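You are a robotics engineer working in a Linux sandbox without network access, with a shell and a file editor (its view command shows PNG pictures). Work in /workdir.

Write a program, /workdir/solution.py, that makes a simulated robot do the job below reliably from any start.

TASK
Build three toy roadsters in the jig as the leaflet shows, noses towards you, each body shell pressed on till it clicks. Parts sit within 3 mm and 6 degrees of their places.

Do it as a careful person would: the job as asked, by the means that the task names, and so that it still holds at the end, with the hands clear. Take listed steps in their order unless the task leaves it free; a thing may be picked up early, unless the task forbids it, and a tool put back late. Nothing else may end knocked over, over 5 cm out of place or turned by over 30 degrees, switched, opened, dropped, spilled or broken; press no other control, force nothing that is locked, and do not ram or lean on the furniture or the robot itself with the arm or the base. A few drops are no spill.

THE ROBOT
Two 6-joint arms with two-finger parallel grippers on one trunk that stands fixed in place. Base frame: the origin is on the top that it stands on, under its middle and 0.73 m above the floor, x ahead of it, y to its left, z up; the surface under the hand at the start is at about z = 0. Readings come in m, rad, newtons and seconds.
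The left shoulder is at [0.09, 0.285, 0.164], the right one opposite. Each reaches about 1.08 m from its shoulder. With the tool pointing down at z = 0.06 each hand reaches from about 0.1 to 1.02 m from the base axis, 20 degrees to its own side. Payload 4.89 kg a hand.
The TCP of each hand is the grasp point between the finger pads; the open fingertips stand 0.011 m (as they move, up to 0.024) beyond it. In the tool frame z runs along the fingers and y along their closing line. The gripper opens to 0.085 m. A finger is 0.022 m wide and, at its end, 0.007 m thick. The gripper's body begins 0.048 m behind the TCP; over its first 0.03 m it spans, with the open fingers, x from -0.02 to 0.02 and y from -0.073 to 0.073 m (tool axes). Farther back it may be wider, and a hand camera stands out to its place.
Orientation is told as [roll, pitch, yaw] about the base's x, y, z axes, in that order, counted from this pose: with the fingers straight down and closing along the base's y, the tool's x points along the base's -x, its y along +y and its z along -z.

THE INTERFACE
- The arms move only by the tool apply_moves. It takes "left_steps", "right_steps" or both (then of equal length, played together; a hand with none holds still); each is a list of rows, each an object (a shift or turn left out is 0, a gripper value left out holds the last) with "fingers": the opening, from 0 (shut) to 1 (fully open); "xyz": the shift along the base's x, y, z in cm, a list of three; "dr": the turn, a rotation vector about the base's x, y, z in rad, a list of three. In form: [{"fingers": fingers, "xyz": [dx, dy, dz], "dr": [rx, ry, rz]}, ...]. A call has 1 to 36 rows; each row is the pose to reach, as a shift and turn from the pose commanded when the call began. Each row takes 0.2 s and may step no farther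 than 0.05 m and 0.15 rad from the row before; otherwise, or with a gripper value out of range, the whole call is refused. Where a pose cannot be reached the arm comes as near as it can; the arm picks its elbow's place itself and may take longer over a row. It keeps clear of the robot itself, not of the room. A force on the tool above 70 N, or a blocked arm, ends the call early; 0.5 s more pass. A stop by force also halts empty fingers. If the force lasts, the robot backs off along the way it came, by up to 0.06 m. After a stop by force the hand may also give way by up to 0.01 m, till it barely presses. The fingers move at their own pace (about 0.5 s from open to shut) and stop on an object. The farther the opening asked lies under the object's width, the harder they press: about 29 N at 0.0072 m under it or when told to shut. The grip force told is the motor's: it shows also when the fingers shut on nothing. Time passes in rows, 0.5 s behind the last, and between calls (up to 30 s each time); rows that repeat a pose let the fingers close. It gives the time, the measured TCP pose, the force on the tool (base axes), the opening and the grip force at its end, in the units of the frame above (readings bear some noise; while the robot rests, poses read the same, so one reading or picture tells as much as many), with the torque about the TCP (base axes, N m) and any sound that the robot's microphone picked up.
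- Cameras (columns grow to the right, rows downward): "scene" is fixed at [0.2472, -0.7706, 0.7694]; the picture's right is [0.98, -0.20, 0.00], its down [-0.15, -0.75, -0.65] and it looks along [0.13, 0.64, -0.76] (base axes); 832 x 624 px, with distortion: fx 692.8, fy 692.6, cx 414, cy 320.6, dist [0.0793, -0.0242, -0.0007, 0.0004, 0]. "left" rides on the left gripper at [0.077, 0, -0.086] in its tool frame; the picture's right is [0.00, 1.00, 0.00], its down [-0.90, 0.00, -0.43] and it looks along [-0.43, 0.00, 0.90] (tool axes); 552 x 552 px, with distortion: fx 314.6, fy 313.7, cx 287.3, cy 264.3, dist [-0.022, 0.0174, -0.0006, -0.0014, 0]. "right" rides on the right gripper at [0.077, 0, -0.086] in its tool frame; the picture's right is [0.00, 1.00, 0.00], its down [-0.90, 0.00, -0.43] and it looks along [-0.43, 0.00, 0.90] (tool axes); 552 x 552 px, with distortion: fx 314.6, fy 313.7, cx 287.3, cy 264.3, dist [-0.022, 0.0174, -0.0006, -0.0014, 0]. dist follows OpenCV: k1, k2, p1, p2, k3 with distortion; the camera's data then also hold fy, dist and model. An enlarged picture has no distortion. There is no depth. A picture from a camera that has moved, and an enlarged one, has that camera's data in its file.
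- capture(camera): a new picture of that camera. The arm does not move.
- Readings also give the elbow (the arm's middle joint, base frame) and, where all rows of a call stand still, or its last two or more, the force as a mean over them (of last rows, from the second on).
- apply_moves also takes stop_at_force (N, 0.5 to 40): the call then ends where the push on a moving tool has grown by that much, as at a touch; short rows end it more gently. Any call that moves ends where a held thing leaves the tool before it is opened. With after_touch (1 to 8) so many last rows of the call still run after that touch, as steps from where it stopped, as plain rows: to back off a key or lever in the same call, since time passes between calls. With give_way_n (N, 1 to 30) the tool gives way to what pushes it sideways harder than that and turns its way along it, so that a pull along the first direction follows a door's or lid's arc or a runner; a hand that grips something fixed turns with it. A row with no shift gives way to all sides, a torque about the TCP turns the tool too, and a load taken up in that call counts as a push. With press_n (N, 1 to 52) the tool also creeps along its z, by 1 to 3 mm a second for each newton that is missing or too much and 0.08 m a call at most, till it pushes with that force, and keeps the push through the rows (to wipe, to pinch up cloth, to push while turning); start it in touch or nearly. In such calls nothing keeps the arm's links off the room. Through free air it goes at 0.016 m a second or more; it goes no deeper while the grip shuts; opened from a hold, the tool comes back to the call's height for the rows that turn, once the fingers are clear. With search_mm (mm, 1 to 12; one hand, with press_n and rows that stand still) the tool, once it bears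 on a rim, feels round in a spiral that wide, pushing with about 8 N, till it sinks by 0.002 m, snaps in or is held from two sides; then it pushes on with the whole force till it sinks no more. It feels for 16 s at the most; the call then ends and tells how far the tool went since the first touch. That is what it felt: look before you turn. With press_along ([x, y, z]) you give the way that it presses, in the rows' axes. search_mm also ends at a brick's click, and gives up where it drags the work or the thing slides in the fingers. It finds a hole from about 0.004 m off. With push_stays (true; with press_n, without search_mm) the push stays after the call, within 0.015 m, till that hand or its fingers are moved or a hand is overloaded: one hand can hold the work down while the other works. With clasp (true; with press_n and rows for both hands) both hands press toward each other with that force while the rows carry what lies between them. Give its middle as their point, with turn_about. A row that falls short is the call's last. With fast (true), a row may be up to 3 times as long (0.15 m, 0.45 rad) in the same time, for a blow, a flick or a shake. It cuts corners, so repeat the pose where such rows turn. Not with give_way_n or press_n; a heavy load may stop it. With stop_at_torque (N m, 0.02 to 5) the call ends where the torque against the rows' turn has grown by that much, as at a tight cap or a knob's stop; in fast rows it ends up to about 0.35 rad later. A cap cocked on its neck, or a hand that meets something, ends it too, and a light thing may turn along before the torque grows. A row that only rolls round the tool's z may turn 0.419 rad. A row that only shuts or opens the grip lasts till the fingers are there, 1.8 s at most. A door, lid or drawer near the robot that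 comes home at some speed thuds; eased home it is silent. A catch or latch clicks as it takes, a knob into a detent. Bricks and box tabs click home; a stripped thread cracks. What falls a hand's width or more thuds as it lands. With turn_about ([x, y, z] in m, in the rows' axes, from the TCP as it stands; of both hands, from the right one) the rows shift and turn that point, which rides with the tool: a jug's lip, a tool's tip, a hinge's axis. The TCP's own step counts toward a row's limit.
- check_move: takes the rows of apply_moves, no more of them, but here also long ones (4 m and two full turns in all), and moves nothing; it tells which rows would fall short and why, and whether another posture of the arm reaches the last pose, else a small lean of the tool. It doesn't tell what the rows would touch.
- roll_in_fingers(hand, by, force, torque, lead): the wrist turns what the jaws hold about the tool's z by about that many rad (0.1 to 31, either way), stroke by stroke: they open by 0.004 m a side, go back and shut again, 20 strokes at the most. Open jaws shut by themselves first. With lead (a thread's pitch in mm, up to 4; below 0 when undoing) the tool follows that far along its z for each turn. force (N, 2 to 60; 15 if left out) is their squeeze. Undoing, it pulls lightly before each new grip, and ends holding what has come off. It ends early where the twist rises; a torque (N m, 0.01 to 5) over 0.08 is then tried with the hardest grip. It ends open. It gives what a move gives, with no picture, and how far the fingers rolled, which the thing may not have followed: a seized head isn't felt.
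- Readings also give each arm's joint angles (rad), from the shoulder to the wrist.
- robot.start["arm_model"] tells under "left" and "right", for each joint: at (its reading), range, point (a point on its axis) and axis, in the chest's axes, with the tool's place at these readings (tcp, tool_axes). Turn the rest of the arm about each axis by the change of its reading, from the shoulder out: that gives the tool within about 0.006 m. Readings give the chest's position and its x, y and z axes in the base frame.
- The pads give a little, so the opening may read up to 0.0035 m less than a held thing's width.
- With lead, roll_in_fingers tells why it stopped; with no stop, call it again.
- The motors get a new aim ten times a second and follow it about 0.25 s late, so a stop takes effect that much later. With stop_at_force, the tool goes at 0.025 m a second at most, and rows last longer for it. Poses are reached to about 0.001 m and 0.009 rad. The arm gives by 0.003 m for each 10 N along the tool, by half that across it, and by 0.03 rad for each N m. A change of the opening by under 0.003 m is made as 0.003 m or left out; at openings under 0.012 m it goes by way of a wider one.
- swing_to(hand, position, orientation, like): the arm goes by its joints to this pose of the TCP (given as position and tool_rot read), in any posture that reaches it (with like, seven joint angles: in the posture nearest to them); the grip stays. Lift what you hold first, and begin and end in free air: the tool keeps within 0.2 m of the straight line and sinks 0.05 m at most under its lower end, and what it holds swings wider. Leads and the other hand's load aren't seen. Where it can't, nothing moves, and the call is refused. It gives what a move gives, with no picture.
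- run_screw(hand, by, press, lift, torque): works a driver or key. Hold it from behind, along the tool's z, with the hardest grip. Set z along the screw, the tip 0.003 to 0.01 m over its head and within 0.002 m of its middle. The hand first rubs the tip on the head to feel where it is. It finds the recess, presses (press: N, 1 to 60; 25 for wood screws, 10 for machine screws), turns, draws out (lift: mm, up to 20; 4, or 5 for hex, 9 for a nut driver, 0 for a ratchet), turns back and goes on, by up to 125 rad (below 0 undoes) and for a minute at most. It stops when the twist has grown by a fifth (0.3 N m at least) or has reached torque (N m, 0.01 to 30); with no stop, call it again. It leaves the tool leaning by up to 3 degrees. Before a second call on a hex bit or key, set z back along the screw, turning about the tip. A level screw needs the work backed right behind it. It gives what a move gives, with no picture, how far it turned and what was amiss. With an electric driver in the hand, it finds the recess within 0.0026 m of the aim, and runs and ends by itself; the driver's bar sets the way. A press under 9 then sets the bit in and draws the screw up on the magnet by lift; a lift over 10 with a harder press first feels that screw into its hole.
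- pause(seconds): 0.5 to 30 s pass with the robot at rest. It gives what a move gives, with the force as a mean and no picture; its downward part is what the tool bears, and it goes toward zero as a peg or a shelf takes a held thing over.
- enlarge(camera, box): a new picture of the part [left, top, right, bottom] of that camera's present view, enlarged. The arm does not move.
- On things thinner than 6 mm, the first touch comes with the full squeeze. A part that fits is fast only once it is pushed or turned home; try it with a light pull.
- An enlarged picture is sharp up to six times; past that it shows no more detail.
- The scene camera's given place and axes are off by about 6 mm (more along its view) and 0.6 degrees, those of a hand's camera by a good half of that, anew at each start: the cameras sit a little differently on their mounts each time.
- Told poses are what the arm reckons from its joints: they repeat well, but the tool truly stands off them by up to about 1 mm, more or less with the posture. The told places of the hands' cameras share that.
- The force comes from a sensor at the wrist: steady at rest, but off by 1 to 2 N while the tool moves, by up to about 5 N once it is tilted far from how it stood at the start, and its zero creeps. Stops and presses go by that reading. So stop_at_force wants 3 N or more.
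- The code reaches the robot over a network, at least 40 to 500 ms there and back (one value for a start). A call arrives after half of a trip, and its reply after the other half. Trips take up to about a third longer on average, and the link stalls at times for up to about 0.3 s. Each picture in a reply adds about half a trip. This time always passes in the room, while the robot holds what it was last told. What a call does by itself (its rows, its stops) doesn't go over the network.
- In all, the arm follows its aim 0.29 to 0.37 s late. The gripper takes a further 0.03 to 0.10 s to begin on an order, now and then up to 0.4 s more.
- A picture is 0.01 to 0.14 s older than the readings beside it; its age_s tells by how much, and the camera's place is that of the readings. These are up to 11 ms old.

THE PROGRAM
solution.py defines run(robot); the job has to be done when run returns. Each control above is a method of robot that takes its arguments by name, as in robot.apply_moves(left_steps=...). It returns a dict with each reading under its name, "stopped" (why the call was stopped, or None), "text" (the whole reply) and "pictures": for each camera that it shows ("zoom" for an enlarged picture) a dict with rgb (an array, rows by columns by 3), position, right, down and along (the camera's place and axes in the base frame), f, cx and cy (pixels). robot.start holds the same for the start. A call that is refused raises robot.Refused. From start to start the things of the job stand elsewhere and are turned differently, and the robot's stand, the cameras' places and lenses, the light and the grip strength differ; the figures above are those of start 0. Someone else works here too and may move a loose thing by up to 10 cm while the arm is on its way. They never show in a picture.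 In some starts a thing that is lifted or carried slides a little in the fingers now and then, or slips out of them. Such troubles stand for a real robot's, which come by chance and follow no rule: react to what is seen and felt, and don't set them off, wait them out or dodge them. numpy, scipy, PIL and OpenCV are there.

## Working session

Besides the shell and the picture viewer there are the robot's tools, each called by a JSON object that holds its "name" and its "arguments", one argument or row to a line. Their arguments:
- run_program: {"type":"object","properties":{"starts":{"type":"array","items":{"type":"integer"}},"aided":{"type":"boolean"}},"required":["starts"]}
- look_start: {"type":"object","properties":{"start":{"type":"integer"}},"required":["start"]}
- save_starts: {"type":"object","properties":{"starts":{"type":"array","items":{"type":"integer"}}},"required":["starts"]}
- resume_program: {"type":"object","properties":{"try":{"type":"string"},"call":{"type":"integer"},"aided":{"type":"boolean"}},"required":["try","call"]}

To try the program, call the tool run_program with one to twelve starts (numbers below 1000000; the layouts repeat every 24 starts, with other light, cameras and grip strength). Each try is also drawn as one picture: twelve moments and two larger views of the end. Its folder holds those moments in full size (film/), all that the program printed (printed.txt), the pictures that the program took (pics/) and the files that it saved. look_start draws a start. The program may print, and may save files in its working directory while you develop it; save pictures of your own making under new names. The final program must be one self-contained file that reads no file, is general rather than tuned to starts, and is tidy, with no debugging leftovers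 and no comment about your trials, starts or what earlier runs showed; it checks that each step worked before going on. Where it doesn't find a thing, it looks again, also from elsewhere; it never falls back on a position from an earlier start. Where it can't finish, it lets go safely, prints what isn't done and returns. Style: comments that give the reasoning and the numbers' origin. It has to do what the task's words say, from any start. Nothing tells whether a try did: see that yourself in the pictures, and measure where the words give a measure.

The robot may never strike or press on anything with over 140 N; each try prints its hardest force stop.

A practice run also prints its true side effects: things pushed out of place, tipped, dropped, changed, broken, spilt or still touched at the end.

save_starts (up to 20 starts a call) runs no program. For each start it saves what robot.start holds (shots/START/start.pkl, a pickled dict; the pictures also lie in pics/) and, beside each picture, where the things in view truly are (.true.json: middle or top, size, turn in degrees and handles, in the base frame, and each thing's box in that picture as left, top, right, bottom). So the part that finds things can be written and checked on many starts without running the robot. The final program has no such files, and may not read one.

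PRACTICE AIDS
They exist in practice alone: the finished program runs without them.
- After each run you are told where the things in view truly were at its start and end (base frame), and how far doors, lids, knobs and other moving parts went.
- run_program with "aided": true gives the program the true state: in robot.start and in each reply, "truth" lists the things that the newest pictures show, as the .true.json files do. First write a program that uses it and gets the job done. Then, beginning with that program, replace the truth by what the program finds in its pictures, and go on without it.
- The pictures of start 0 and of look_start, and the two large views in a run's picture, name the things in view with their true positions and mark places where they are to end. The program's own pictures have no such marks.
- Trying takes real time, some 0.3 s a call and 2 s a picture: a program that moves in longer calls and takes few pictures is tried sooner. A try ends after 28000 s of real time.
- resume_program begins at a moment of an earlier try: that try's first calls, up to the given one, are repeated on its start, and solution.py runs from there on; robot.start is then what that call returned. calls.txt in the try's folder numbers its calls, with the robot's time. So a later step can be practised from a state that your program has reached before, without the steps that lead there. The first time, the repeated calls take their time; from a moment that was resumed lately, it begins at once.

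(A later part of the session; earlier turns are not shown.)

```bash
cd /workdir && cat w/src/60_finding*
```

```text
# ---------------------------------------------------------------- finding

# Places that together show the table within reach, then the same ground again from between them.
SURVEY = [np.array([x, y, 0.0]) for x, y in (
    (0.2, -0.3), (0.41, -0.3), (0.2, 0.3), (0.43, 0.3), (0.2, 0), (0.45, 0), (0.3, -0.5), (0.3, 0.5),
    (0.12, -0.18), (0.12, 0.18), (0.56, 0.2), (0.54, 0.45))]
SURE = 0.45     # the merit that true parts reach in a survey, and clutter does not


def find_large(view, shape, step, screens):
    """The best match of a large thing that faces the robot within 45 degrees, or None."""
    poses = [turn(z=angle) for angle in np.arange(-45 * DEG, 45 * DEG, step / shape.radius)]
    found = []
    for score, pose in scan(view, shape, poses, step, screens, 2)[:8]:
        thing = Thing(shape, pose)
        # The camera's mount is not yet known, which shows as an error in height and tilt.
        motion = align([view], [thing], pose, spread(8, 8, 8, 1, 1, 3), (6, 5, 4, 3, 2, 1.5), screens)
        thing.pose = motion @ pose
        # Two edges of a wall fit a corner of the leaflet well, so it counts how much of it is seen.
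        thing.merit = view.support([thing], screens) * min(1.0, 1.5 * view.share(thing, screens))
        found.append(thing)
    return max((thing for thing in found if thing.merit > SURE), key=MERIT, default=None)


def find_leaflet(bench):
    """Note where the leaflet stands, looking from above it, so that the hands can keep off it."""
    for arm in bench.arms:
        arm.move(raised(arm.aim, OVER_ALL))
    for y, lean in ((0.25, -10), (0.12, -20), (0.4, -5)):
        found = []
        for arm in bench.arms:
            if bench.go(arm, tool_pose((0.3, y * arm.side, 0.38), 0, lean * DEG), OVER_ALL, WIDE_OPEN):
                view = arm.look()
                found.append(find_large(view, LEAFLET, 8 * MM, bench.fixtures))
                note("leaflet", view, [t for t in found[-1:] if t], found[-1] and (found[-1].merit, six(found[-1].pose)))
        if any(found):
            pose = max(filter(None, found), key=MERIT).pose
            bench.fixtures.append(Thing(leaflet_shape(margin=8), pose))
            return
    raise Trouble("the leaflet is not in sight, so the hands cannot be kept off it")


def find_jig(bench):
    for place in (MIDDLE, *SURVEY):
        view = bench.view_of(place)
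        jig = view and find_large(view, JIG, 4 * MM, bench.fixtures)
        if jig:
            note("jig", view, [jig], jig.merit, six(jig.pose))
            bench.root.part = jig
            return
    raise Trouble("the jig is not in sight")


def calibrate(bench, arm):
    """Find the camera's true mount, and the jig's place, from views of the jig from several sides.

    The told mount is up to a centimetre off, and the parts have less than 1 mm of play.
    """
    bench.make_way(arm)
    jig = bench.jig
    guess = np.concatenate([np.zeros(6), jig.pose[:2, 3], [heading(jig.pose)]])
    doubt = np.concatenate([spread(3, 3, 6, 0.4, 0.4, 0.4), [5 * MM, 5 * MM, DEG]])
    sightings = []

    def unpack(x):
        return arm.told_mount @ nudge(x[:6]), shift(*x[6:8]) @ turn(z=x[8])

    def misses(x):
        mount, pose = unpack(x)
        errors = [(view.pixels(apply(inverse(view.hand.pose @ mount) @ pose, points)) - pixels)
                  / view.scale(jig.middle) / MM for view, points, pixels in sightings]
        return np.concatenate([np.concatenate(errors).ravel(), (x - guess) / doubt])

    # Turning the hand tells the mount's error from the jig's; the last three are spares.
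    for yaw, lean, distance in ((0, 20, 0.24), (0, -10, 0.17), (90, 0, 0.19), (170, 0, 0.18),
                                (130, 15, 0.22), (50, 10, 0.2), (-30, 0, 0.2)):
        if not bench.face(arm, jig.middle, distance, (lean, lean + 15), (yaw, yaw - 30)):
            continue
        view = arm.look(apply(jig.pose, grid(0.06, 0.1, 0.02)))
        poses = [shift(*depth * MM * view.camera[:3, 2]) @ turned(jig.pose, angle * DEG)
                 for depth in range(-20, 21, 4) for angle in (-1, 0, 1)]
        seen = best_fit([view], jig, poses, grid(0.016, 0.016, 2 * MM), 2.5 * MM, spread(6, 6, 6, 2, 2, 2))
        note("calibrate", view, [seen])
        if seen.merit > 0.7:
            points = view.outline([seen])[0][::5]
            sightings.append((view, apply(inverse(seen.pose), points), view.project(points)))
            arm.mount, jig.pose = unpack(least_squares(misses, guess, x_scale=MM).x)
        if len(sightings) == 4:
            bench.jig_seen_by[arm] = jig.pose
            note("mount", None, [], arm.name, six(inverse(arm.told_mount) @ arm.mount), six(jig.pose), np.sqrt(np.mean(least_squares(misses, guess, x_scale=MM).fun ** 2)))
            return
    raise Trouble(f"the {arm.name} camera does not see the jig from enough sides")


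def refit_assembly(bench, view, nest=None, screens=()):
    """Move the jig and all in it to where this view sees them, then one roadster within its nest.

    The jig is screwed down, but the arm's errors vary with its posture; a chassis has 0.6 mm of play.
    """
    def refit(things, doubt, screens):
        motion = align([view], things, things[0].pose, doubt, (2, 1.5, 1, 0.7, 0.6), screens)
        for thing in things:
            thing.pose = motion @ thing.pose

    back = bench.jig_seen_by[bench.at_work] @ inverse(bench.jig.pose)
    for thing in bench.assembly:
        thing.pose = back @ thing.pose
    refit(bench.assembly, spread(0.6, 0.6, 0.4, 0.05, 0.05, 0.2), screens)
    if bench.roadster(nest):
        refit(bench.roadster(nest), spread(0.7, 0.4, 0.01, 0.01, 0.01, 0.5), [bench.jig, *screens])


def refit_lying(view, part, reach, screens):
    """A part that lies flat, as it fits best near where it is believed to be, either way round."""
    round_ = part.kind is AXLE
    poses = [turned(part.pose, (angle + flip) * DEG)
             for angle in np.linspace(-7.5, 7.5, 7) for flip in ((0,) if round_ else (0, 180))]
    doubt = spread(3, 3, 3, 2, 0.01, 4) if round_ else spread(3, 3, 1, 0.5, 0.5, 4)
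    return best_fit([view], part, poses, grid(reach, reach, 1.2 * MM), 1.2 * MM, doubt, screens, 5)


def refit_askew(views, part, screens):
    """The same for a part that may lean on something, at any height."""
    round_ = part.kind is AXLE
    ray, middle = unit(part.middle - views[0].eye), shift(*part.shape.middle)
    angles = (-7 * DEG, 0, 7 * DEG)
    poses = [part.pose @ middle @ turn(*tip) @ inverse(middle)
             for tip in itertools.product(angles, (0,) if round_ else angles, angles)]
    shifts = np.concatenate([grid(0.006, 0.006, 1.5 * MM) + depth * MM * ray for depth in range(-6, 7, 3)])
    doubt = spread(5, 5, 5, 8, 0.01 if round_ else 8, 8)
    poses = [pose for _, pose in best_matches(views, part.shape, poses, shifts, 1.5 * MM, 4)]
    return best_fit(views, part, poses, IN_PLACE, 1.5 * MM, doubt, screens, 3)


def parts_in(view, kind, screens):
    """The likely parts of a kind that stand upright on the table (or lie in the rack) in a view."""
    lying = shift(z=(WHEEL_RADIUS + RACK_FLOOR) * MM) if kind is AXLE else np.eye(4)
    poses = [turn(z=angle * DEG) @ lying for angle in range(0, 180 if kind is AXLE else 360, 6)]
    tried = []
    for score, pose in scan(view, kind.shape, poses, 3 * MM, screens, 3 * len(kind.seats))[:24]:
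        if score > 0.22 and all(np.linalg.norm(pose[:3, 3] - place) > 7 * MM for place in tried):
            tried.append(pose[:3, 3])
            part = refit_lying(view, kind.at(pose), 0.01, screens)
            # An axle's few edges also fit a piece of any larger part fairly well.
            part.merit -= 0.1 * (kind is AXLE)
            if part.merit > SURE and view.share(part, screens) > 0.4:
                yield part


def lies_flat(part):
    """Whether the part stands upright on the table or in the rack."""
    return tilt(part.pose) < 3 * DEG and part.corners[:, 2].min() < (RACK_FLOOR + 3) * MM


def near(one, other):
    return np.linalg.norm(one.middle - other.middle) < one.shape.radius + other.shape.radius


def overlap(one, other):
    """Whether two things take up the same room, more than a touch would explain."""
    return near(one, other) and any(
        (a.distance(b.points) < 0).mean() > 0.1
        or np.linalg.norm(a.middle - b.middle) < 0.006 and a.kind is b.kind
        for a, b in ((one, other), (other, one)))


def take_stock(bench, found):
    """Keep the best of the old and new matches, as many of each kind as are not yet in the jig."""
    wanted, kept = bench.wanted, []
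    for part in sorted(bench.loose + found, key=MERIT, reverse=True):
        # A fit may be 2 mm too low. A shell is hollow, and may have other parts within it.
        lifted = part.at(shift(z=2 * MM) @ part.pose)
        solid = [thing for thing in bench.assembly if part.kind is not SHELL or thing.kind in (None, SHELL)]
        if wanted[part.kind] and not (any(overlap(part, other) for other in kept)
                                      or any(overlap(lifted, other) for other in solid)):
            wanted[part.kind] -= 1
            kept.append(part)
    bench.loose = kept


def survey(bench, place):
    """Look at a place for parts that lie flat."""
    view = bench.view_of(place)
    if view:
        screens = bench.fixtures + bench.assembly
        for part in bench.loose:
            # What should be found again counts for little if it is not.
            if lies_flat(part) and view.share(part, screens) > 0.8:
                part.merit *= 0.7
        take_stock(bench, [part for kind in bench.wanted for part in parts_in(view, kind, screens)])
        note("survey", view, bench.loose, " ".join(f"{p.kind.name[-4:]}{p.merit:.2f}" for p in bench.loose))


def attitudes(kind, yaws, pitches, rolls):
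    """Poses of a part about its middle, from angles in degrees."""
    return [turn(z=yaw * DEG) @ turn(y=pitch * DEG) @ turn(x=roll * DEG) @ shift(*-kind.shape.middle)
            for yaw, pitch, roll in itertools.product(yaws, pitches, rolls)]


def stray_sites(view, kind, place):
    """Middles and turns (degrees) of what looks most like such a part within 0.12 m of a place."""
    poses = attitudes(kind, range(0, 180, 5), (0,), range(0, 360, 30))
    # Its lowest corner is taken to be 8 mm up, between the table and the nests.
    poses = [shift(z=0.008 - kind.at(pose).corners[:, 2].min()) @ pose for pose in poses]
    tiles = place + grid(TILE / 2, TILE / 2, TILE / 2)[[0, 2, 6, 8]]
    sites = []
    for _, pose in scan(view, kind.shape, poses, 3 * MM, (), 60, tiles):
        middle, yaw = kind.at(pose).middle, np.arctan2(pose[1, 0], pose[0, 0]) / DEG
        if all(np.linalg.norm(middle - other) > 0.015 or 20 < (yaw - angle) % 180 < 160
               for other, angle in sites):
            sites.append((middle, yaw))
    return sites[:7]


def stray_at(views, kind, middle, yaw):
    """The better fits of a part at a site, of those on each of its sides and either way round."""
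    round_ = kind is AXLE
    # The second view tells where along the first one's ray it is.
    ray = unit(middle - views[0].eye)
    shifts = np.concatenate([grid(0.003, 0.003, 0.003) + depth * MM * ray for depth in range(-32, 13, 4)])
    doubt = spread(5, 5, 5, 10, 0.01 if round_ else 10, 10)
    fits = []
    for flip, side in itertools.product((0,) if round_ else (0, 180), (0, 90, 180, 270)):
        poses = attitudes(kind, yaw + flip + np.array([-4, 0, 4]), (0,) if round_ else range(-24, 25, 12),
                          range(side - 36, side + 37, 18))
        poses = [shift(*middle) @ pose for pose in poses]
        fits.append(best_fit(views, kind.at(poses[0]), poses, shifts, 3 * MM, doubt, count=2))
    return [fit for fit in fits if fit.merit > max(0.3, max(map(MERIT, fits)) - 0.15)]


def rolled_up(axle):
    """An axle is the same however it has rolled; this gives the one whose z points most nearly up."""
    up = axle.pose[2, :3]
    return axle.at(axle.pose @ turn(y=np.arctan2(up[0], up[2])))


def refit_stray(views, part, known):
    """The part as it fits both views best, with a merit that is wary of the clutter around it."""
    screens = [thing for thing in known if near(part, thing)]
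    part = refit_askew(views, rolled_up(part) if part.kind is AXLE else part, screens)
    part.merit *= min(1.0, 0.4 + min(view.share(part, screens) for view in views))
    # A part on its back shows little but its outline, and so fits an upright one fairly well.
    part.merit -= 0.1 * (tilt(part.pose) > 120 * DEG)
    if screens:
        # By chance, a third of any contour lies on edges; much more, and nothing hides it.
        part.merit -= max(0.0, np.mean([view.transparency(part, screens) for view in views]) - 0.35)
    return part


def find_strays(bench, views, kind, place):
    """Note the parts of a kind that two views of a place show, however they lie."""
    known = bench.assembly + [part for part in bench.loose if part.kind is not kind]
    for view in views:
        view.explained = view.project(view.outline(known)[0])
    # A part may also have dropped straight into a seat.
    seated = [kind.at(slot.pose) for slot in bench.slots
              if slot.kind is kind and slot.base.part and not slot.part]
    likely = [part for part in bench.loose + seated
              if part.kind is kind and all(view.share(part, bench.fixtures) > 0.7 for view in views)]
    guesses = [part for site in stray_sites(views[0], kind, place) for part in stray_at(views, kind, *site)]
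    fits = [refit_stray(views, part, known) for part in likely + guesses]
    found = [part for part in fits if part.merit > SURE and part.corners[:, 2].min() > -3 * MM]
    note("stray0", views[0], likely + known, len(likely))
    note("stray", views[1], sorted(found, key=MERIT)[::-1][:1] + known, kind.name, place / MM, *[x for p in sorted(found, key=MERIT)[::-1][:1] for x in (p.merit, six(p.pose))])
    bench.loose = [part for part in bench.loose if part not in likely]
    take_stock(bench, found)


def recount(bench, views):
    """Empty the slots whose parts have been knocked out: those keep a support of 0.3 at most."""
    for slot in bench.slots:
        if slot.part:
            screens = bench.around(slot.part)
            if not slot.base.part or all(view.share(slot.part, screens) > 0.5
                                         and view.support([slot.part], screens) < 0.33 for view in views):
                note("KNOCKED", views[0], [slot.part], slot)
                print(f"The {slot} has been knocked out of its seat.")
                slot.part = None


def seek_strays(bench, kind, place):
    """Look closely, from above and from 30 degrees aside, at a place where a part may have fallen."""
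    views = [bench.view_of(place, 0.24, leans) for leans in ((15, 22, 8), (-15, 45, -25))]
    if all(views):
        refit_assembly(bench, views[-1])
        find_strays(bench, views, kind, place)
        recount(bench, views)
        for other in bench.wanted - collections.Counter(part.kind for part in bench.loose):
            if other is not kind:
                find_strays(bench, views, other, place)
```

```bash
cd /workdir && cat w/src/70_handling*; cat w/dev.py w/sabotage.py
```

```text
# ---------------------------------------------------------------- picking up

HOVER = 0.07    # this far above its grip, a part is in the middle of the hand's picture
SEEN = 0.55     # from close by, a true fit has a support of 0.65 to 0.9, and one 1 mm off under 0.55
# In a tight place the fingers may go aside, stop short, and open less beyond the part's width (mm).
LEEWAYS = list(itertools.product((0, 7, -7), (0, 2, 3.5, 5), (12, 8, 5)))

Grip = collections.namedtuple("Grip", "cost arm part pinch hold gap")


def finger_room(pose, gap, things):
    """How far fingers, palm and camera are from the table and the things."""
    points = apply(pose, hand_shape(round(gap / MM)).points)
    centres, radii = apply(pose, BODY_BALLS[:, :3]), BODY_BALLS[:, 3]
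    things = [thing for thing in things if np.linalg.norm(thing.middle - pose[:3, 3]) < 0.25]
    return min([points[:, 2].min(), (centres[:, 2] - radii).min()]
               + [thing.distance(points).min() for thing in things]
               + [(cdist(thing.points, centres) - radii).min() for thing in things])


def holds_of(pinch):
    """The tool's poses on the part for a pinch: either way round, at several leans."""
    for flip, lean in itertools.product((0, np.pi), np.array([0, 10, 20, 30, 42, 57, -12, -25, -40]) * DEG):
        # A leaning pad's lower corner, 11 mm from its middle, takes the place of its tip.
        yield (pinch.frame @ shift(z=11 * MM * abs(np.sin(lean))) @ turn(z=flip) @ turn(y=lean)
               @ TOOL_DOWN @ shift(z=-tip_reach(pinch.width)))


def grips(bench, part, seat=None):
    """The ways to hold a part that leave room where it lies: to put it into a seat, or else any."""
    neighbours = [thing for thing in bench.loose + bench.assembly if thing is not part]
    pinches, leeways = (part.kind.pinches, LEEWAYS) if seat is None else (part.kind.pinches[:1], LEEWAYS[:6])
    for pinch in pinches:
        for arm, hold in itertools.product(bench.arms, holds_of(pinch)):
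            poses = [pose @ hold for pose in (part.pose, seat) if pose is not None]
            slant = max(tilt(pose @ TOOL_DOWN) for pose in poses)
            room = min(bench.room(arm, backed(pose, back)).min() for pose in poses for back in (0, HOVER))
            if slant > 62 * DEG or room < 0:
                continue
            for aside, short, spare in leeways:
                gap, eased = pinch.width + spare * MM, hold @ shift(aside * MM, 0, -short * MM)
                if finger_room(part.pose @ eased, gap, neighbours) > MM:
                    # The right slant counts most; then room to spare, a short reach, and keeping on.
                    cost = (abs(slant - pinch.slant) / (10 * DEG) + 100 * max(0.02 - room, 0)
                            + abs(aside) / 3 + short + (12 - spare) / 4
                            + 2 * np.linalg.norm(part.middle - arm.base) + 0.5 * arm.resting
                            + 0.1 * abs(heading(poses[-1])) - 2 * part.merit)
                    yield Grip(cost, arm, part, pinch, eased, gap)
                    break


def reach_for(bench, slot):
    """Bring a hand over the part that is best taken for the slot; gives the grip, or None.

    Whatever has fallen on the jig comes first, since it is in the way.
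    """
    fallen = [part for part in bench.loose if bench.jig.distance(part.corners * (1, 1, 0)).min() < MM]
    fitting = [part for part in bench.loose if part.kind is slot.kind]
    for parts, seat in (([part for part in fallen if part in fitting], slot.pose), (fallen, None),
                        (fitting, slot.pose), (fitting, None)):
        options = [grip for part in parts for grip in grips(bench, part, seat)]
        note("NOGRIP", None, [], *[six(p.pose) for p in parts]) if parts and seat is None and not options else 0
        for grip in sorted(options, key=lambda grip: grip.cost)[:10]:
            bench.make_way(grip.arm)
            pose = grip.part.pose @ grip.hold
            note("grip", None, [], grip.arm.name, grip.cost, "pinch", grip.part.kind.pinches.index(grip.pinch), six(inverse(grip.pinch.frame) @ grip.hold @ TOOL_DOWN)[3:], grip.gap / MM, six(grip.part.pose))
            if bench.go(grip.arm, backed(pose, HOVER), gap=grip.gap, onward=[pose]):
                return grip
    return None


def surroundings(part, margin):
    return np.concatenate([part.corners + offset for offset in grid(margin, margin, margin)])


def close_in(bench, slot):
    """Get a hand over a part for the slot, and see from close by just how that lies."""
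    searches = itertools.chain((functools.partial(survey, bench, place) for place in SURVEY),
                               (functools.partial(seek_strays, bench, slot.kind, place)
                                for place in bench.mishaps[::-1][:3] + [MIDDLE]))
    for _ in range(4):
        while (grip := reach_for(bench, slot)) is None:
            search = next(searches, None)
            if search is None:
                raise Impasse(f"no {slot.kind.name} is to be found within reach")
            search()
        part, screens = grip.part, bench.around(grip.part)
        view = grip.arm.look(surroundings(part, 0.012))
        fits = [refit_lying(view, part, 0.012, screens)] if tilt(part.pose) < 3 * DEG else []
        if not fits or fits[0].merit < 0.65:
            fits.append(refit_askew([view], part, screens))
        seen = max(fits, key=MERIT)
        note("locate", view, [seen, *[t for t in screens if t.kind or t.shape is JIG]], part.kind.name, six(seen.pose), six(inverse(part.pose) @ seen.pose))
        if seen.merit < SEEN:
            bench.loose.remove(part)
            raise Trouble(f"the {part.kind.name} is not where it was seen")
        change = np.linalg.norm(seen.corners - part.corners, axis=1).max()
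        part.pose, part.merit = seen.pose, seen.merit
        # The grip was chosen for the old pose: it stands if little has changed and it still has room.
        neighbours = [thing for thing in bench.loose + bench.assembly if thing is not part]
        if change < 8 * MM and finger_room(part.pose @ grip.hold, grip.gap, neighbours) > 0.3 * MM:
            return grip
    raise Trouble(f"the {slot.kind.name} looks different each time")


def pick(bench, grip):
    """Close the fingers on the part that the hand hovers over, and see that they have it."""
    _, arm, part, pinch, hold, _ = grip
    kind, pose = part.kind, part.pose @ hold
    arm.move(backed(pose, 0.03))
    if arm.feel(pose, 6, pace=3 * MM) and np.linalg.norm(difference(arm.pose, pose)[:3]) > 3 * MM:
        arm.move(backed(arm.aim, 0.05))
        raise Trouble(f"the fingers met something beside the {kind.name}")
    arm.grip(pinch.width)
    note("closed", None, [], arm.gap / MM, six(inverse(pose) @ arm.pose), arm.reply[arm.name + "_ft_force"], arm.reply[arm.name + "_gripper_force"])
    # The closing fingers centre the part and square it; only x, z and pitch stay as they were.
    miss = inverse(arm.pose) @ pose
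    miss = shift(miss[0, 3], 0, miss[2, 3]) @ turn(y=rotation_vector(miss)[1])
    arm.load = kind.at(miss @ inverse(hold))
    if pinch is SHELL.pinches[0]:
        arm.load.shape = shell_shape(round(arm.gap / pinch.width, 2))
    # A part that is only to be laid down again need not sit exactly.
    if not (arm.holds and (pinch is not kind.pinches[0]
                           or refit_load(arm, arm.look(part.corners), bench.around(part)))):
        arm.release()
        raise Trouble(f"the fingers did not get hold of the {kind.name} as planned")
    bench.loose.remove(part)
    draw_out(bench, arm)


def draw_out(bench, arm):
    """If an arm's base overhangs the load, slide it out low over the table by the shortest free way."""
    def covered(pose):
        points = arm.carried(shift(z=0.1) @ pose).points
        return any(housing.distance(points).min() < 0.012 for housing in bench.housings)

    def free(pose):
        load = arm.carried(pose)
        return (finger_room(pose, arm.gap, bench.loose) > MM
                and all(part.distance(load.points).min() > MM for part in bench.loose if near(load, part)))

    if covered(arm.aim):
        start = shift(z=3 * MM) @ arm.aim
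        for offset in sorted(grid(0.07, 0.07, 0.007), key=np.linalg.norm):
            goal = shift(*offset) @ start
            rows = arm.line(start, goal, 5 * MM)
            if (not covered(goal) and bench.room(arm, goal).min() > 0 and all(map(free, rows))
                    and arm.reaches(rows)):
                note("draw out", None, [], offset / MM)
                arm.move(start)
                arm.feel(goal, 8, pace=4 * MM)
                return


def refit_load(arm, view, screens=()):
    """See how the load sits in the fingers, where it may slide or tip; gives whether it is seen."""
    part, tool = arm.carried(view.hand.pose), view.hand.pose
    # The pads hold it about 6 mm behind their tips. An axle held by its ends turns without showing it.
    pivot = tool @ shift(z=tip_reach(arm.gap) - 6 * MM)
    spins = part.kind is AXLE and arm.width == AXLE.pinches[0].width
    poses = [pivot @ turn(y=pitch * DEG) @ inverse(pivot) @ part.pose
             for pitch in ((0,) if spins else range(-44, 45, 2))]
    shifts = grid(0.012, 0.008, 0.8 * MM)[:, [0, 2, 1]] @ tool[:3, :3].T
    pitch = 0.01 if spins else 1
    stayed = best_fit([view], part, [part.pose], IN_PLACE, 0.8 * MM,
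                      spread(0.4, 0.5, 0.3, 0.7, pitch, 0.7), screens, frame=pivot)
    poses = [pose for _, pose in best_matches([view], part.shape, poses, shifts, 0.8 * MM, 8)]
    slid = best_fit([view], part, poses, IN_PLACE, 0.8 * MM, spread(3, 0.7, 3, 1.5, 4 * pitch, 1.5),
                    screens, 8, pivot)
    seen = slid if slid.merit > stayed.merit + 0.04 else stayed
    note("held", view, [seen], "SLID" if seen is slid else "stayed", stayed.merit, six(inverse(part.pose) @ stayed.pose), slid.merit, six(inverse(part.pose) @ slid.pose), arm.gap / MM)
    if seen.merit > SEEN:
        arm.load.pose = inverse(tool) @ seen.pose
    return seen.merit > SEEN


def free_spots(bench, radius, start):
    """Places on the table between the arms with that much room around them, nearest first."""
    spots = MIDDLE + (0.05, 0, 0) + grid(0.12, 0.24, 0.03)
    things = [bench.jig] + bench.fixtures + bench.loose + bench.rack
    room = np.min([thing.distance(spots + (0, 0, 0.005)) for thing in things], axis=0)
    lack = np.maximum(radius - room, 0)
    return spots[np.argsort(50 * lack + np.linalg.norm(spots - start, axis=1))][:5]


def layings(arm):
    """The tool's attitudes, with an opening for each, in which the load may be let go; best first.

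    A part tips upright from 54 degrees on its side, or from 72 on its end: between the fingers, which
    open wide for it. One that cannot be turned that far is laid down as it was taken.
    """
    for angle in range(0, 73, 6):
        for sign in {np.sign(angle), -np.sign(angle)}:
            yield turn(y=sign * angle * DEG) @ inverse(arm.load.pose), WIDE_OPEN if angle > 30 else None
            if 0 < angle <= 54:
                yield turn(x=sign * angle * DEG) @ inverse(arm.load.pose), None
    yield shift(*-arm.carried(arm.aim).middle) @ arm.aim, None


def lay_down(bench, arm):
    """Lay the load on a free spot of the table, as nearly upright as the hand can turn it there."""
    load = arm.carried(arm.aim)
    spots = free_spots(bench, load.shape.radius + 0.03, load.middle)
    for pose, gap in layings(arm):
        gap = gap or arm.width + 14 * MM
        lowest, fingers = arm.carried(pose).corners[:, 2].min(), finger_room(pose, gap, [])
        # A hand that reaches under the part leaves it that far to fall.
        if lowest - fingers > 6 * MM:
            continue
        for spot, angle in itertools.product(spots, (0, 45, -45, 90, -90, 135, -135, 180)):
            goal = (shift(*spot[:2], -min(lowest, fingers - MM))
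                    @ turn(z=heading(arm.aim) - heading(pose) + angle * DEG) @ pose)
            if (bench.room(arm, goal).min() > 0 and bench.room(arm, backed(goal, 0.05)).min() > 0
                    and finger_room(goal, gap, bench.loose + bench.assembly + bench.rack) > 0
                    and bench.go(arm, shift(z=0.02) @ goal, onward=[goal])):
                arm.feel(goal, 5)
                note("laid", None, [], six(arm.carried(arm.pose).pose), tilt(arm.carried(arm.pose).pose) / DEG, 'hand', tilt(arm.pose @ TOOL_DOWN) / DEG)
                arm.release(gap)
                return spot
    raise Trouble(f"there is no room to lay the {load.kind.name} down")


# ---------------------------------------------------------------- putting in

def line_up(bench, arm, slot):
    """Bring the load over its seat, seeing both in one picture."""
    name = slot.kind.name
    for _ in range(4):
        goal = slot.pose @ inverse(arm.load.pose)
        if finger_room(goal, arm.gap, bench.assembly) < -0.8 * MM:
            raise Trouble(f"the {name} has slid so that the fingers would be in its way")
        over = shift(z=OVER_PARTS - arm.carried(goal).corners[:, 2].min()) @ goal
        if not bench.go(arm, over, onward=[goal]):
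            raise Trouble(f"there is no way to the jig with the {name}")
        view = arm.look(np.concatenate([arm.carried(arm.pose).corners,
                                        apply(slot.pose, grid(0.04, 0.04, 0.04))]))
        if not refit_load(arm, view):
            raise Trouble(f"the {name} is not in the fingers as it was taken")
        part = arm.carried(view.hand.pose)
        refit_assembly(bench, view, slot.nest, [part])
        note("over", view, [part, slot.base.part, *[t for t in bench.assembly if t is not slot.base.part]], six(inverse(slot.pose) @ part.pose), 'jig', six(inverse(bench.jig_seen_by[arm]) @ bench.jig.pose))
        change = difference(slot.pose @ inverse(arm.load.pose), goal)
        if (np.abs(change) < spread(3, 3, 2, 3, 3, 3)).all():
            return
    raise Trouble(f"the {name} keeps sliding in the fingers")


def insert(bench, arm, slot):
    """Lower the load into its seat. If it bears too high up, lift it and aim a little aside."""
    for x, y in ((0, 0), (0, 0), (0.8, 0), (-0.8, 0)):
        line_up(bench, arm, slot)
        goal = slot.pose @ shift(x * MM, y * MM) @ inverse(arm.load.pose)
        # An axle's thin rod must not be pressed on the floor: it is let go 2 mm short, in its slot.
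        depth = 2 * MM if slot.kind is AXLE else -1.5 * MM
        if not arm.feel(shift(z=slot.kind.entry) @ goal, 6, pace=5 * MM):
            arm.feel(shift(z=depth) @ goal, 6, pace=1.5 * MM)
        miss = inverse(slot.pose) @ arm.carried(arm.pose).pose
        note("touch", None, [], six(miss), arm.reply[arm.name + "_ft_force"], bool(arm.reply["stopped"]), arm.gap / MM)
        if miss[2, 3] < slot.kind.bears:
            return
        if miss[2, 3] > min(slot.kind.entry, 13 * MM):    # no rim of a seat stands higher
            raise Trouble(f"something is in the way of the {slot}")
    raise Trouble(f"the {slot} does not go in")


def press_home(arm, clicks):
    """Press down, harder each time, till there are more clicks than that; push fits take 6 to 24 N."""
    for force in (18, 27, 36, 48):
        if arm.clicks == clicks:
            arm.follow([arm.aim] * 10, press_n=force, press_along=[0, 0, -1])
            note("press", None, [], force, six(arm.pose @ TOOL_DOWN), arm.reply[arm.name + "_ft_force"], arm.reply.get("heard"), arm.gap / MM)
    return arm.clicks > clicks


def look_at_seat(bench, arm, slot):
    """The part as it fits best in or just over the slot."""
    part = slot.kind.at(slot.pose)
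    view = arm.look(np.concatenate([part.corners, apply(slot.pose, grid(0.06, 0.06, 0.06))]))
    refit_assembly(bench, view, slot.nest, [part])
    shifts = np.concatenate([grid(0.004, 0.003, MM) + (0, 0, z * MM) for z in range(-3, 10)])
    doubt = spread(2, 1, 1, 2, 0.01 if slot.kind is AXLE else 2, 2)
    screens = bench.around(part)
    seated = best_fit([view], part, [slot.pose], grid(0.002, 0.002, MM), MM, doubt * (1, 1, 0.4, 1, 1, 1), screens)
    raised_ = best_fit([view], part, [slot.pose], shifts, MM, doubt, screens)
    part = raised_ if raised_.merit > seated.merit + 0.04 else seated
    note("seated", view, [part, *bench.assembly], str(slot), six(inverse(slot.pose) @ part.pose), 'jig', six(inverse(bench.jig_seen_by[arm]) @ bench.jig.pose))
    return part


def fill(bench, slot):
    """Fetch a part, put it into the slot, and see that it sits there.

    A part that cannot be put in the way it had to be taken stays in the hand, to be laid down.
    """
    grip = close_in(bench, slot)
    pick(bench, grip)
    if grip.pinch is not slot.kind.pinches[0]:
        return
    arm, clicks = grip.arm, grip.arm.clicks
    insert(bench, arm, slot)
    if slot.kind is SHELL and not press_home(arm, clicks):
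        slot.fault = "was not heard to click"
    arm.release()
    part = look_at_seat(bench, arm, slot)
    miss = difference(part.pose, slot.pose)
    # A seated part is within its play. A shell is fast by now, and is judged with its roadster.
    seated = part.merit > SEEN and (np.abs(miss) < spread(1.2, 2, 1.5, 2.3, 2, 4)).all()
    if not seated and slot.kind is not SHELL:
        raise Trouble(f"the {slot} is not in its seat")
    slot.part = part.at(displaced(slot.pose, seated * miss * (1, 1, 0, 0, 0, 1)))


# ---------------------------------------------------------------- the job

ATTEMPTS = 12   # for one part; then the job is given up


def get_bearings(bench):
    find_leaflet(bench)
    find_jig(bench)
    for arm in bench.arms:
        calibrate(bench, arm)
        for place in SURVEY[:4]:
            if place[1] * arm.side > 0:
                survey(bench, place)
    bench.rack = [part.at(part.pose) for part in bench.loose if part.kind is AXLE]


def tidy_up(bench, kind):
    """Empty the hand, and look how things lie where it was emptied or where something went wrong."""
    if bench.at_work.load:
        bench.unseen.append(lay_down(bench, bench.at_work))
    while bench.unseen:
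        bench.mishaps.append(bench.unseen.pop())
        survey(bench, bench.mishaps[-1])
        seek_strays(bench, kind, bench.mishaps[-1])


def build(bench):
    """Fill the slots in the leaflet's order."""
    attempts = collections.Counter()
    while slot := next((slot for slot in bench.slots if not slot.part), None):
        if attempts[slot] == ATTEMPTS:
            raise Impasse(f"the {slot} failed {ATTEMPTS} times")
        attempts[slot] += 1
        try:
            tidy_up(bench, slot.kind)
            fill(bench, slot)
        except Trouble as trouble:
            note("TROUBLE", None, [], slot, trouble)
            print(f"Trying again: {trouble}.")
            bench.unseen.append(bench.at_work.pose[:3, 3] * (1, 1, 0))


def inspect(bench):
    """Look at the finished roadsters, and note any that is off by the task's 3 mm or 6 degrees."""
    arm = bench.at_work
    if not bench.face(arm, bench.jig.middle, 0.24):
        raise Trouble("the finished roadsters cannot be looked at")
    view = arm.look(bench.jig.corners)
    refit_assembly(bench, view)
    for slot in bench.slots:
        if slot.kind is SHELL:
            seen = refit_lying(view, slot.part, 0.005, bench.around(slot.part))
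            miss = difference(seen.pose, slot.base.pose @ slot.seat)
            note("final", view, [seen], miss[:3] / MM, miss[3:] / DEG)
            if seen.merit < SURE or np.linalg.norm(miss[:3]) > 3 * MM or np.linalg.norm(miss[3:]) > 6 * DEG:
                slot.fault = "is not seen in its place"


def withdraw(bench, arm):
    """Set down whatever the hand still holds, right where it is, and fold the arm away."""
    try:
        if arm.load:
            arm.feel(shift(z=-arm.carried(arm.aim).corners[:, 2].min()) @ arm.aim, 4)
            arm.release()
        bench.park(arm)
    except Trouble as trouble:
        print(f"The {arm.name} arm stays where it is: {trouble}.")


def run(robot):
    bench = Bench(robot)
    try:
        get_bearings(bench)
        build(bench)
        inspect(bench)
    except (Trouble, Impasse) as reason:
        print(f"Stopped: {reason}.")
    withdraw(bench, bench.at_work)
    undone = [f"the {slot} {slot.fault or 'is not in'}" for slot in bench.slots
              if slot.fault or not slot.part]
    print("Not done: " + "; ".join(undone) + "." if undone else "Three roadsters stand in the jig.")


import pickle, time
np.set_printoptions(suppress=True, precision=2, linewidth=200)
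_LOG = []
_print = print
def say(*a):
    with open('notes.txt', 'a') as f: _print(*a, file=f)
_T0 = time.time()
_STATE = dict(truth=None, clock=0, calls=0)
def six(p):
    return np.concatenate([p[:3, 3] / MM, rotation_vector(p) / DEG])
def _fmt(r):
    if isinstance(r, np.ndarray): return '[' + ' '.join('%.1f' % v for v in r.ravel()) + ']'
    return '%.2f' % r if isinstance(r, float) else str(r)
def note(tag, view, things, *rest):
    n = len(_LOG)
    sup = [round(float(view.support([t], [o for o in things if o is not t])), 2) for t in things[:2]] if view is not None and tag != 'survey' else ''
    tr = ''
    if view is not None and view.truth and things and things[0].kind and tag != 'survey':
        c = [t for t in view.truth if things[0].kind.name in t['name']]
        if c:
            t = min(c, key=lambda t: np.linalg.norm(t['centre'] - things[0].middle))
            tr = f"TRUE {[round(v * 1000) for v in t['centre']]} y{wrap((t['yaw'] + 90) * DEG) / DEG:.0f} t{t.get('tilt')}"
    say(f"[{n} c{_STATE['calls']} {_STATE['clock']:.0f}s] {tag}", sup, *map(_fmt, rest), tr)
    entry = dict(tag=tag, things=[(t.kind.name if t.kind else 'jig' if t.shape is JIG else 'leaflet', t.pose.copy()) for t in things])
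    if view is not None:
        entry.update(f=view.f, centre=view.centre, tool=view.hand.pose, camera=view.camera, gap=view.gap, pic=view.pic, truth=view.truth)
    _LOG.append(entry)
_look = Arm.look
_PICS = [0]
def _look2(self, *a, **k):
    v = _look(self, *a, **k)
    v.gap, v.pic, v.truth = self.gap, _PICS[0], _STATE['truth']
    _PICS[0] += 1
    return v
Arm.look = _look2
class _Robot:
    def __init__(s, r): s.r = r; s.start = r.start; s.Refused = r.Refused
    def __getattr__(s, name):
        def call(**k):
            _STATE['calls'] += 1
            reply = getattr(s.r, name)(**k)
            _STATE['clock'] = reply.get('clock') or _STATE['clock']
            if name == 'enlarge': _STATE['truth'] = reply.get('truth')
            if name == 'check_move' and 'fall short' in reply['text']: say('  check:', reply['text'][:160].replace('\n', ' '))
            return reply
        return call
_run = run
def run(robot):
    try:
        _run(_Robot(robot))
    finally:
        pickle.dump(_LOG, open('log.pkl', 'wb'))
        print(f"END {_STATE['clock']:.0f}s sim, {time.time() - _T0:.0f}s real")


_follow = Arm.follow
_RNG = []
_DROPS = collections.Counter()
def _follow2(self, poses, gap=None, **options):
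    if not _RNG: _RNG.append(np.random.default_rng(int(self.lens['rgb'].sum())))
    rng = _RNG[0]
    if (self.load and not options and np.linalg.norm((poses[-1] - self.aim)[:2, 3]) > .05 and self.width == self.load.kind.pinches[0].width
            and abs(poses[-1][0, 3] - .282) < .05 and poses[-1][2, 3] > .07 and _DROPS[self.load.kind] < 2 and rng.random() < (.2 if self.load.kind is AXLE else .35)):
        _DROPS[self.load.kind] += 1
        n = min(len(poses), 34)
        k = int(rng.integers(max(3, n - 10), max(4, n - 1)))
        rows = (poses + [poses[-1]] * 2)[:k + 1]
        steps = self.steps(rows)
        steps[self.name + '_steps'][-1]['fingers'] = (self.width + .02) / .085
        self.read(self.robot.apply_moves(**steps))
        self.aim = self.pose
        note("SABOTAGE", None, [], self.load.kind.name, six(self.pose)[:3])
        return _follow(self, [self.aim] * 3, self.width - .008)
    return _follow(self, poses, gap, **options)
Arm.follow = _follow2
```

```bash
cd /workdir && cat w/sh.sh w/lg.sh && grep -n 'SABOTAGE\|TROUBLE\|NOGRIP\|stray\|laid' runs/016_start4/notes.txt | cut -c1-260 | head -40
```

```text
#!/bin/bash
# usage: sh.sh run from to [exclude]
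awk -v a=$2 -v b=$3 '{n=substr($1,2)+0} n>=a && n<=b' /workdir/runs/$1/notes.txt | grep -v -E "\] (survey|calibrate|mount|leaflet|stray0|${4:-over|closed}) " | sed -E 's/ c[0-9]+ [0-9]+s\]/]/; s/  */ /g; s/([0-9])\.[0-9]([] ,])/\1\2/g; s/-0([] ])/0\1/g; s/ of roadster /#/g; s/ jig \[[^]]*\]//; s/stayed [0-9.]+ \[[^]]*\] [0-9.]+ \[[^]]*\]//; s/wheel |seat |body //g' | cut -c1-170
#!/bin/bash
# usage: lg.sh run pattern [width]
grep -E "$2" /workdir/runs/$1/notes.txt | sed 's/np.float64//g; s/  */ /g; s/\[ /[/g; s/stopped in row.*the force on the tool changed.*/STOP/' | cut -c1-${3:-170}
30:[29 c77 202s] SABOTAGE  chassis [271.0 191.4 83.9] 
31:[30 c78 204s] TROUBLE  chassis of roadster 2 the chassis slipped out of the fingers 
33:[32 c89 232s] stray0 [0.22, 0.21] 2 TRUE [281, -18, 21] y0 t0
34:[33 c89 232s] stray [0.71, 0.72] chassis [270.9 191.6 0.0] 0.63 [261.9 216.8 3.8 -2.8 12.9 166.1] TRUE [261, 218, 11] y-13 t10
48:[47 c118 317s] SABOTAGE  chassis [231.2 254.6 85.1] 
49:[48 c119 318s] TROUBLE  chassis of roadster 3 the chassis slipped out of the fingers 
51:[50 c130 347s] stray0 [0.63, 0.18] 2 TRUE [216, 271, 7] y10 t0
52:[51 c130 347s] stray [0.8, 0.71] chassis [231.2 254.7 0.0] 0.73 [216.8 270.8 -0.1 0.5 0.2 10.1] TRUE [216, 271, 7] y10 t0
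56:[55 c140 396s] TROUBLE  chassis of roadster 3 the fingers did not get hold of the chassis as planned 
58:[57 c151 427s] stray0 [0.65, 0.7] 1 TRUE [297, 292, 7] y10 t0
59:[58 c151 427s] stray [0.75, 0.68] chassis [220.6 271.9 0.0] 0.70 [297.5 291.5 -0.2 0.6 -0.4 9.9] TRUE [297, 292, 7] y10 t0
88:[87 c205 549s] SABOTAGE  wheel axle [314.5 69.3 82.3] 
89:[88 c206 550s] TROUBLE  wheel axle of roadster 2 the wheel axle slipped out of the fingers 
91:[90 c215 573s] stray0 [0.27, 0.13] 4 TRUE [312, 75, 25] y-8 t33
92:[91 c215 573s] stray [0.82, 0.84] wheel axle [314.5 69.4 0.0] 0.81 [312.3 74.9 25.0 4.0 43.7 166.0] TRUE [312, 75, 25] y-8 t33
115:[114 c257 669s] SABOTAGE  wheel axle [409.3 259.6 82.1] 
116:[115 c258 671s] TROUBLE  wheel axle of roadster 3 the wheel axle slipped out of the fingers 
118:[117 c267 689s] stray0 [0.67, 0.64] 3 TRUE [476, 314, 13] y72 t3
119:[118 c267 689s] stray [0.89, 0.67] wheel axle [409.3 259.6 0.0] 0.81 [416.9 292.4 11.2 -4.8 -3.2 67.6] TRUE [417, 293, 11] y68 t34
188:[187 c391 946s] TROUBLE  body shell of roadster 3 the body shell slipped out of the fingers 
190:[189 c402 967s] stray0 [0.81, 0.75] 1 TRUE [203, -245, 15] y-4 t0
191:[190 c402 967s] stray [0.73, 0.8] body shell [219.3 -189.4 0.0] 0.77 [203.0 -245.0 -0.1 -1.6 0.1 -4.1] TRUE [203, -245, 15] y-4 t0
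```

```bash
cd /workdir && tail -n 32 runs/016_start8/notes.txt | cut -c1-230; echo; tail -n 32 runs/016_start22/notes.txt | cut -c1-230
```

```text
[123 c272 706s] seated [0.88, 0.9] wheel axle of roadster 3 [0.1 0.2 0.0 -0.2 -0.0 -0.0] jig [-0.5 -0.1 -0.1 -0.0 0.0 -0.1] TRUE [315, 158, 18] y0 t15
[124 c277 714s] survey  hell0.88 hell0.85 hell0.83  tub0.74  tub0.69  tub0.59 
[125 c280 738s] survey  hell0.95 hell0.85 hell0.83  tub0.74  tub0.72  tub0.62 
[126 c285 760s] survey  hell0.95 hell0.85 hell0.83  tub0.74  tub0.72  tub0.62 
[127 c288 772s] survey  hell0.95 hell0.85 hell0.83  tub0.74  tub0.72  tub0.62 
[128 c293 790s] survey  hell0.95 hell0.86 hell0.78  tub0.77  tub0.75  tub0.74 
[129 c296 811s] survey  hell0.95 hell0.86 hell0.78  tub0.74  tub0.72  tub0.71 axle0.70 
[130 c296 811s] NOGRIP  [557.3 -15.0 12.2 -0.1 -0.3 130.4] 
[131 c299 828s] survey  hell0.95 hell0.86 hell0.78  tub0.73  tub0.72  tub0.71 axle0.70 
[132 c299 828s] NOGRIP  [557.3 -15.0 12.2 -0.1 -0.3 130.4] 
[133 c304 853s] survey  hell0.95 hell0.86 hell0.78  tub0.73  tub0.72  tub0.71 axle0.70 
[134 c304 853s] NOGRIP  [557.3 -15.0 12.2 -0.1 -0.3 130.4] 
[135 c309 873s] survey  hell0.87 hell0.82 hell0.78  tub0.76  tub0.71 axle0.70  tub0.66 
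[136 c309 873s] NOGRIP  [557.3 -15.0 12.2 -0.1 -0.3 130.4] 
[137 c314 898s] survey  hell0.87 hell0.82 hell0.78  tub0.76  tub0.71 axle0.70  tub0.66 
[138 c314 898s] NOGRIP  [557.3 -15.0 12.2 -0.1 -0.3 130.4] 
[139 c317 911s] survey  hell0.87 hell0.82 hell0.78  tub0.76  tub0.71  tub0.66 axle0.61 
[140 c317 911s] NOGRIP  [556.7 -12.1 11.6 -0.2 -0.4 129.4] 
[141 c320 927s] survey  hell0.87 hell0.82 hell0.78  tub0.76  tub0.71  tub0.66 axle0.61 
[142 c320 927s] NOGRIP  [556.7 -12.1 11.6 -0.2 -0.4 129.4] 
[143 c326 953s] stray0 [0.17, 0.61] 1 TRUE [315, 158, 18] y0 t15
[144 c326 953s] stray [0.76, 0.7] wheel axle [339.7 134.7 0.0] 
[145 c326 953s] NOGRIP  [556.7 -12.1 11.6 -0.2 -0.4 129.4] 
[146 c334 982s] stray0 [0.76, 0.49] 0 
[147 c334 982s] stray [0.71, 0.73] wheel axle [248.0 -18.1 0.0] 
[148 c334 982s] NOGRIP  [556.7 -12.1 11.6 -0.2 -0.4 129.4] 
[149 c342 1013s] stray0 [0.08, 0.83] 1 TRUE [315, 158, 18] y0 t15
[150 c342 1013s] stray [0.76, 0.73] wheel axle [281.7 70.1 0.0] 
[151 c342 1013s] NOGRIP  [556.7 -12.1 11.6 -0.2 -0.4 129.4] 
[152 c350 1050s] stray0 [0.81, 0.53] 0 
[153 c350 1050s] stray [0.75, 0.64] wheel axle [290.0 0.0 0.0] 
[154 c350 1050s] NOGRIP  [556.7 -12.1 11.6 -0.2 -0.4 129.4] 

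[56 c142 462s] touch  [0.5 -0.6 -0.2 -0.2 -0.2 -0.0] [-1.0, 0.7, 3.3] False 36.10 
[57 c145 466s] seated [0.67, 0.84] chassis of roadster 2 [0.6 -0.7 -0.2 -1.5 -0.1 -0.1] jig [-0.1 -0.4 0.1 -0.0 0.0 0.0] TRUE [281, 19, 21] y0 t0
[58 c147 472s] grip  right 2.81 pinch 0 [18.8 -0.0 179.0] 48.00 [203.4 368.4 -0.9 -0.1 0.2 -31.7] 
[59 c150 478s] locate [0.76] chassis [201.2 370.0 -0.3 -0.1 0.3 -31.2] [-2.8 0.2 0.6 -0.1 0.2 0.5] TRUE [201, 370, 7] y-31 t0
[60 c153 486s] closed  36.10 [0.3 -0.4 -0.1 0.2 -0.1 -0.2] [0.7, 0.2, -0.5] 23.40 
[61 c154 486s] held [0.86] stayed 0.86 [-0.1 -0.1 0.1 0.1 -0.3 0.2] 0.86 [-0.0 -0.1 0.2 0.1 -0.4 0.2] 36.10 TRUE [202, 370, 7] y-31 t0
[62 c155 486s] draw out  [14.0 0.0 0.0] 
[63 c159 495s] stop  right stopped in row 16 (right hand): the held thing left the tool; the commanded pose is now the measured one 28.30 [287.4 109.2 84.3 19.4 -0.3 178.0] 
[64 c159 495s] TROUBLE  chassis of roadster 3 the chassis slipped out of the fingers 
[65 c164 504s] survey  hell0.87  tub0.86 hell0.84 hell0.82  tub0.77  tub0.63 axle0.60 axle0.60 axle0.59 axle0.57 axle0.56 axle0.55 
[66 c170 529s] stray0 [0.17, 0.71] 1 TRUE [270, 167, 11] y0 t12
[67 c170 529s] stray [0.71, 0.62] chassis [287.4 109.2 0.0] 
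[68 c175 568s] survey  hell0.85 hell0.83 hell0.82  tub0.77  tub0.76  tub0.63 axle0.60 axle0.60 axle0.59 axle0.57 axle0.56 axle0.55 
[69 c178 596s] survey  hell0.90 hell0.88  tub0.84 hell0.83  tub0.72  tub0.71 axle0.60 axle0.60 axle0.59 axle0.57 axle0.56 axle0.55 
[70 c183 628s] survey  hell0.90 hell0.88  tub0.84 hell0.83  tub0.72  tub0.71 axle0.67 axle0.66 axle0.64 axle0.64 axle0.62 axle0.59 
[71 c186 644s] survey  hell0.90 hell0.88  tub0.84 hell0.83  tub0.72  tub0.71 axle0.67 axle0.65 axle0.60 axle0.58 axle0.56 axle0.51 
[72 c189 662s] survey  hell0.84  tub0.84 hell0.83 hell0.82  tub0.72  tub0.71 axle0.67 axle0.65 axle0.60 axle0.58 axle0.56 axle0.51 
[73 c192 682s] survey  hell0.84  tub0.84 hell0.83 hell0.82  tub0.72 axle0.65  tub0.62 axle0.60 axle0.58 axle0.58 axle0.56 axle0.51 
[74 c197 710s] survey  hell0.84 hell0.82  tub0.79 hell0.77  tub0.73 axle0.65  tub0.62 axle0.60 axle0.58 axle0.58 axle0.56 axle0.51 
[75 c202 741s] survey  hell0.84 hell0.82  tub0.79 hell0.77  tub0.73 axle0.69 axle0.66 axle0.65  tub0.62 axle0.60 axle0.58 axle0.51 
[76 c207 767s] survey  hell0.87 hell0.85  tub0.79  tub0.76  tub0.73 axle0.69 hell0.69 axle0.66 axle0.65 axle0.60 axle0.58 axle0.51 
[77 c212 797s] survey  hell0.87 hell0.85  tub0.79  tub0.76  tub0.73 axle0.69 hell0.69 axle0.66 axle0.65 axle0.60 axle0.58 axle0.51 
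[78 c215 814s] survey  hell0.87 hell0.85  tub0.79  tub0.76  tub0.73 axle0.69 hell0.69 axle0.66 axle0.65 axle0.60 axle0.58 axle0.56 
[79 c218 833s] survey  hell0.87 hell0.85  tub0.79  tub0.76  tub0.73 axle0.69 hell0.69 axle0.65 axle0.65 axle0.64 axle0.64 axle0.63 
[80 c224 863s] stray0 [0.16, 0.65] 1 TRUE [270, 167, 11] y0 t12
[81 c224 863s] stray [0.69, 0.61] chassis [287.4 109.2 0.0] 
[82 c230 901s] stray0 [0.56, 0.68] 0 
[83 c230 901s] stray [0.76, 0.6] chassis [416.6 28.1 0.0] 
[84 c236 936s] stray0 [0.29, 0.0] 0 
[85 c236 936s] stray [0.8, 0.0] chassis [460.0 30.0 0.0] 
[86 c242 968s] stray0 [0.24, 0.72] 1 TRUE [270, 167, 11] y0 t12
[87 c242 968s] stray [0.73, 0.66] chassis [290.0 0.0 0.0] 
```

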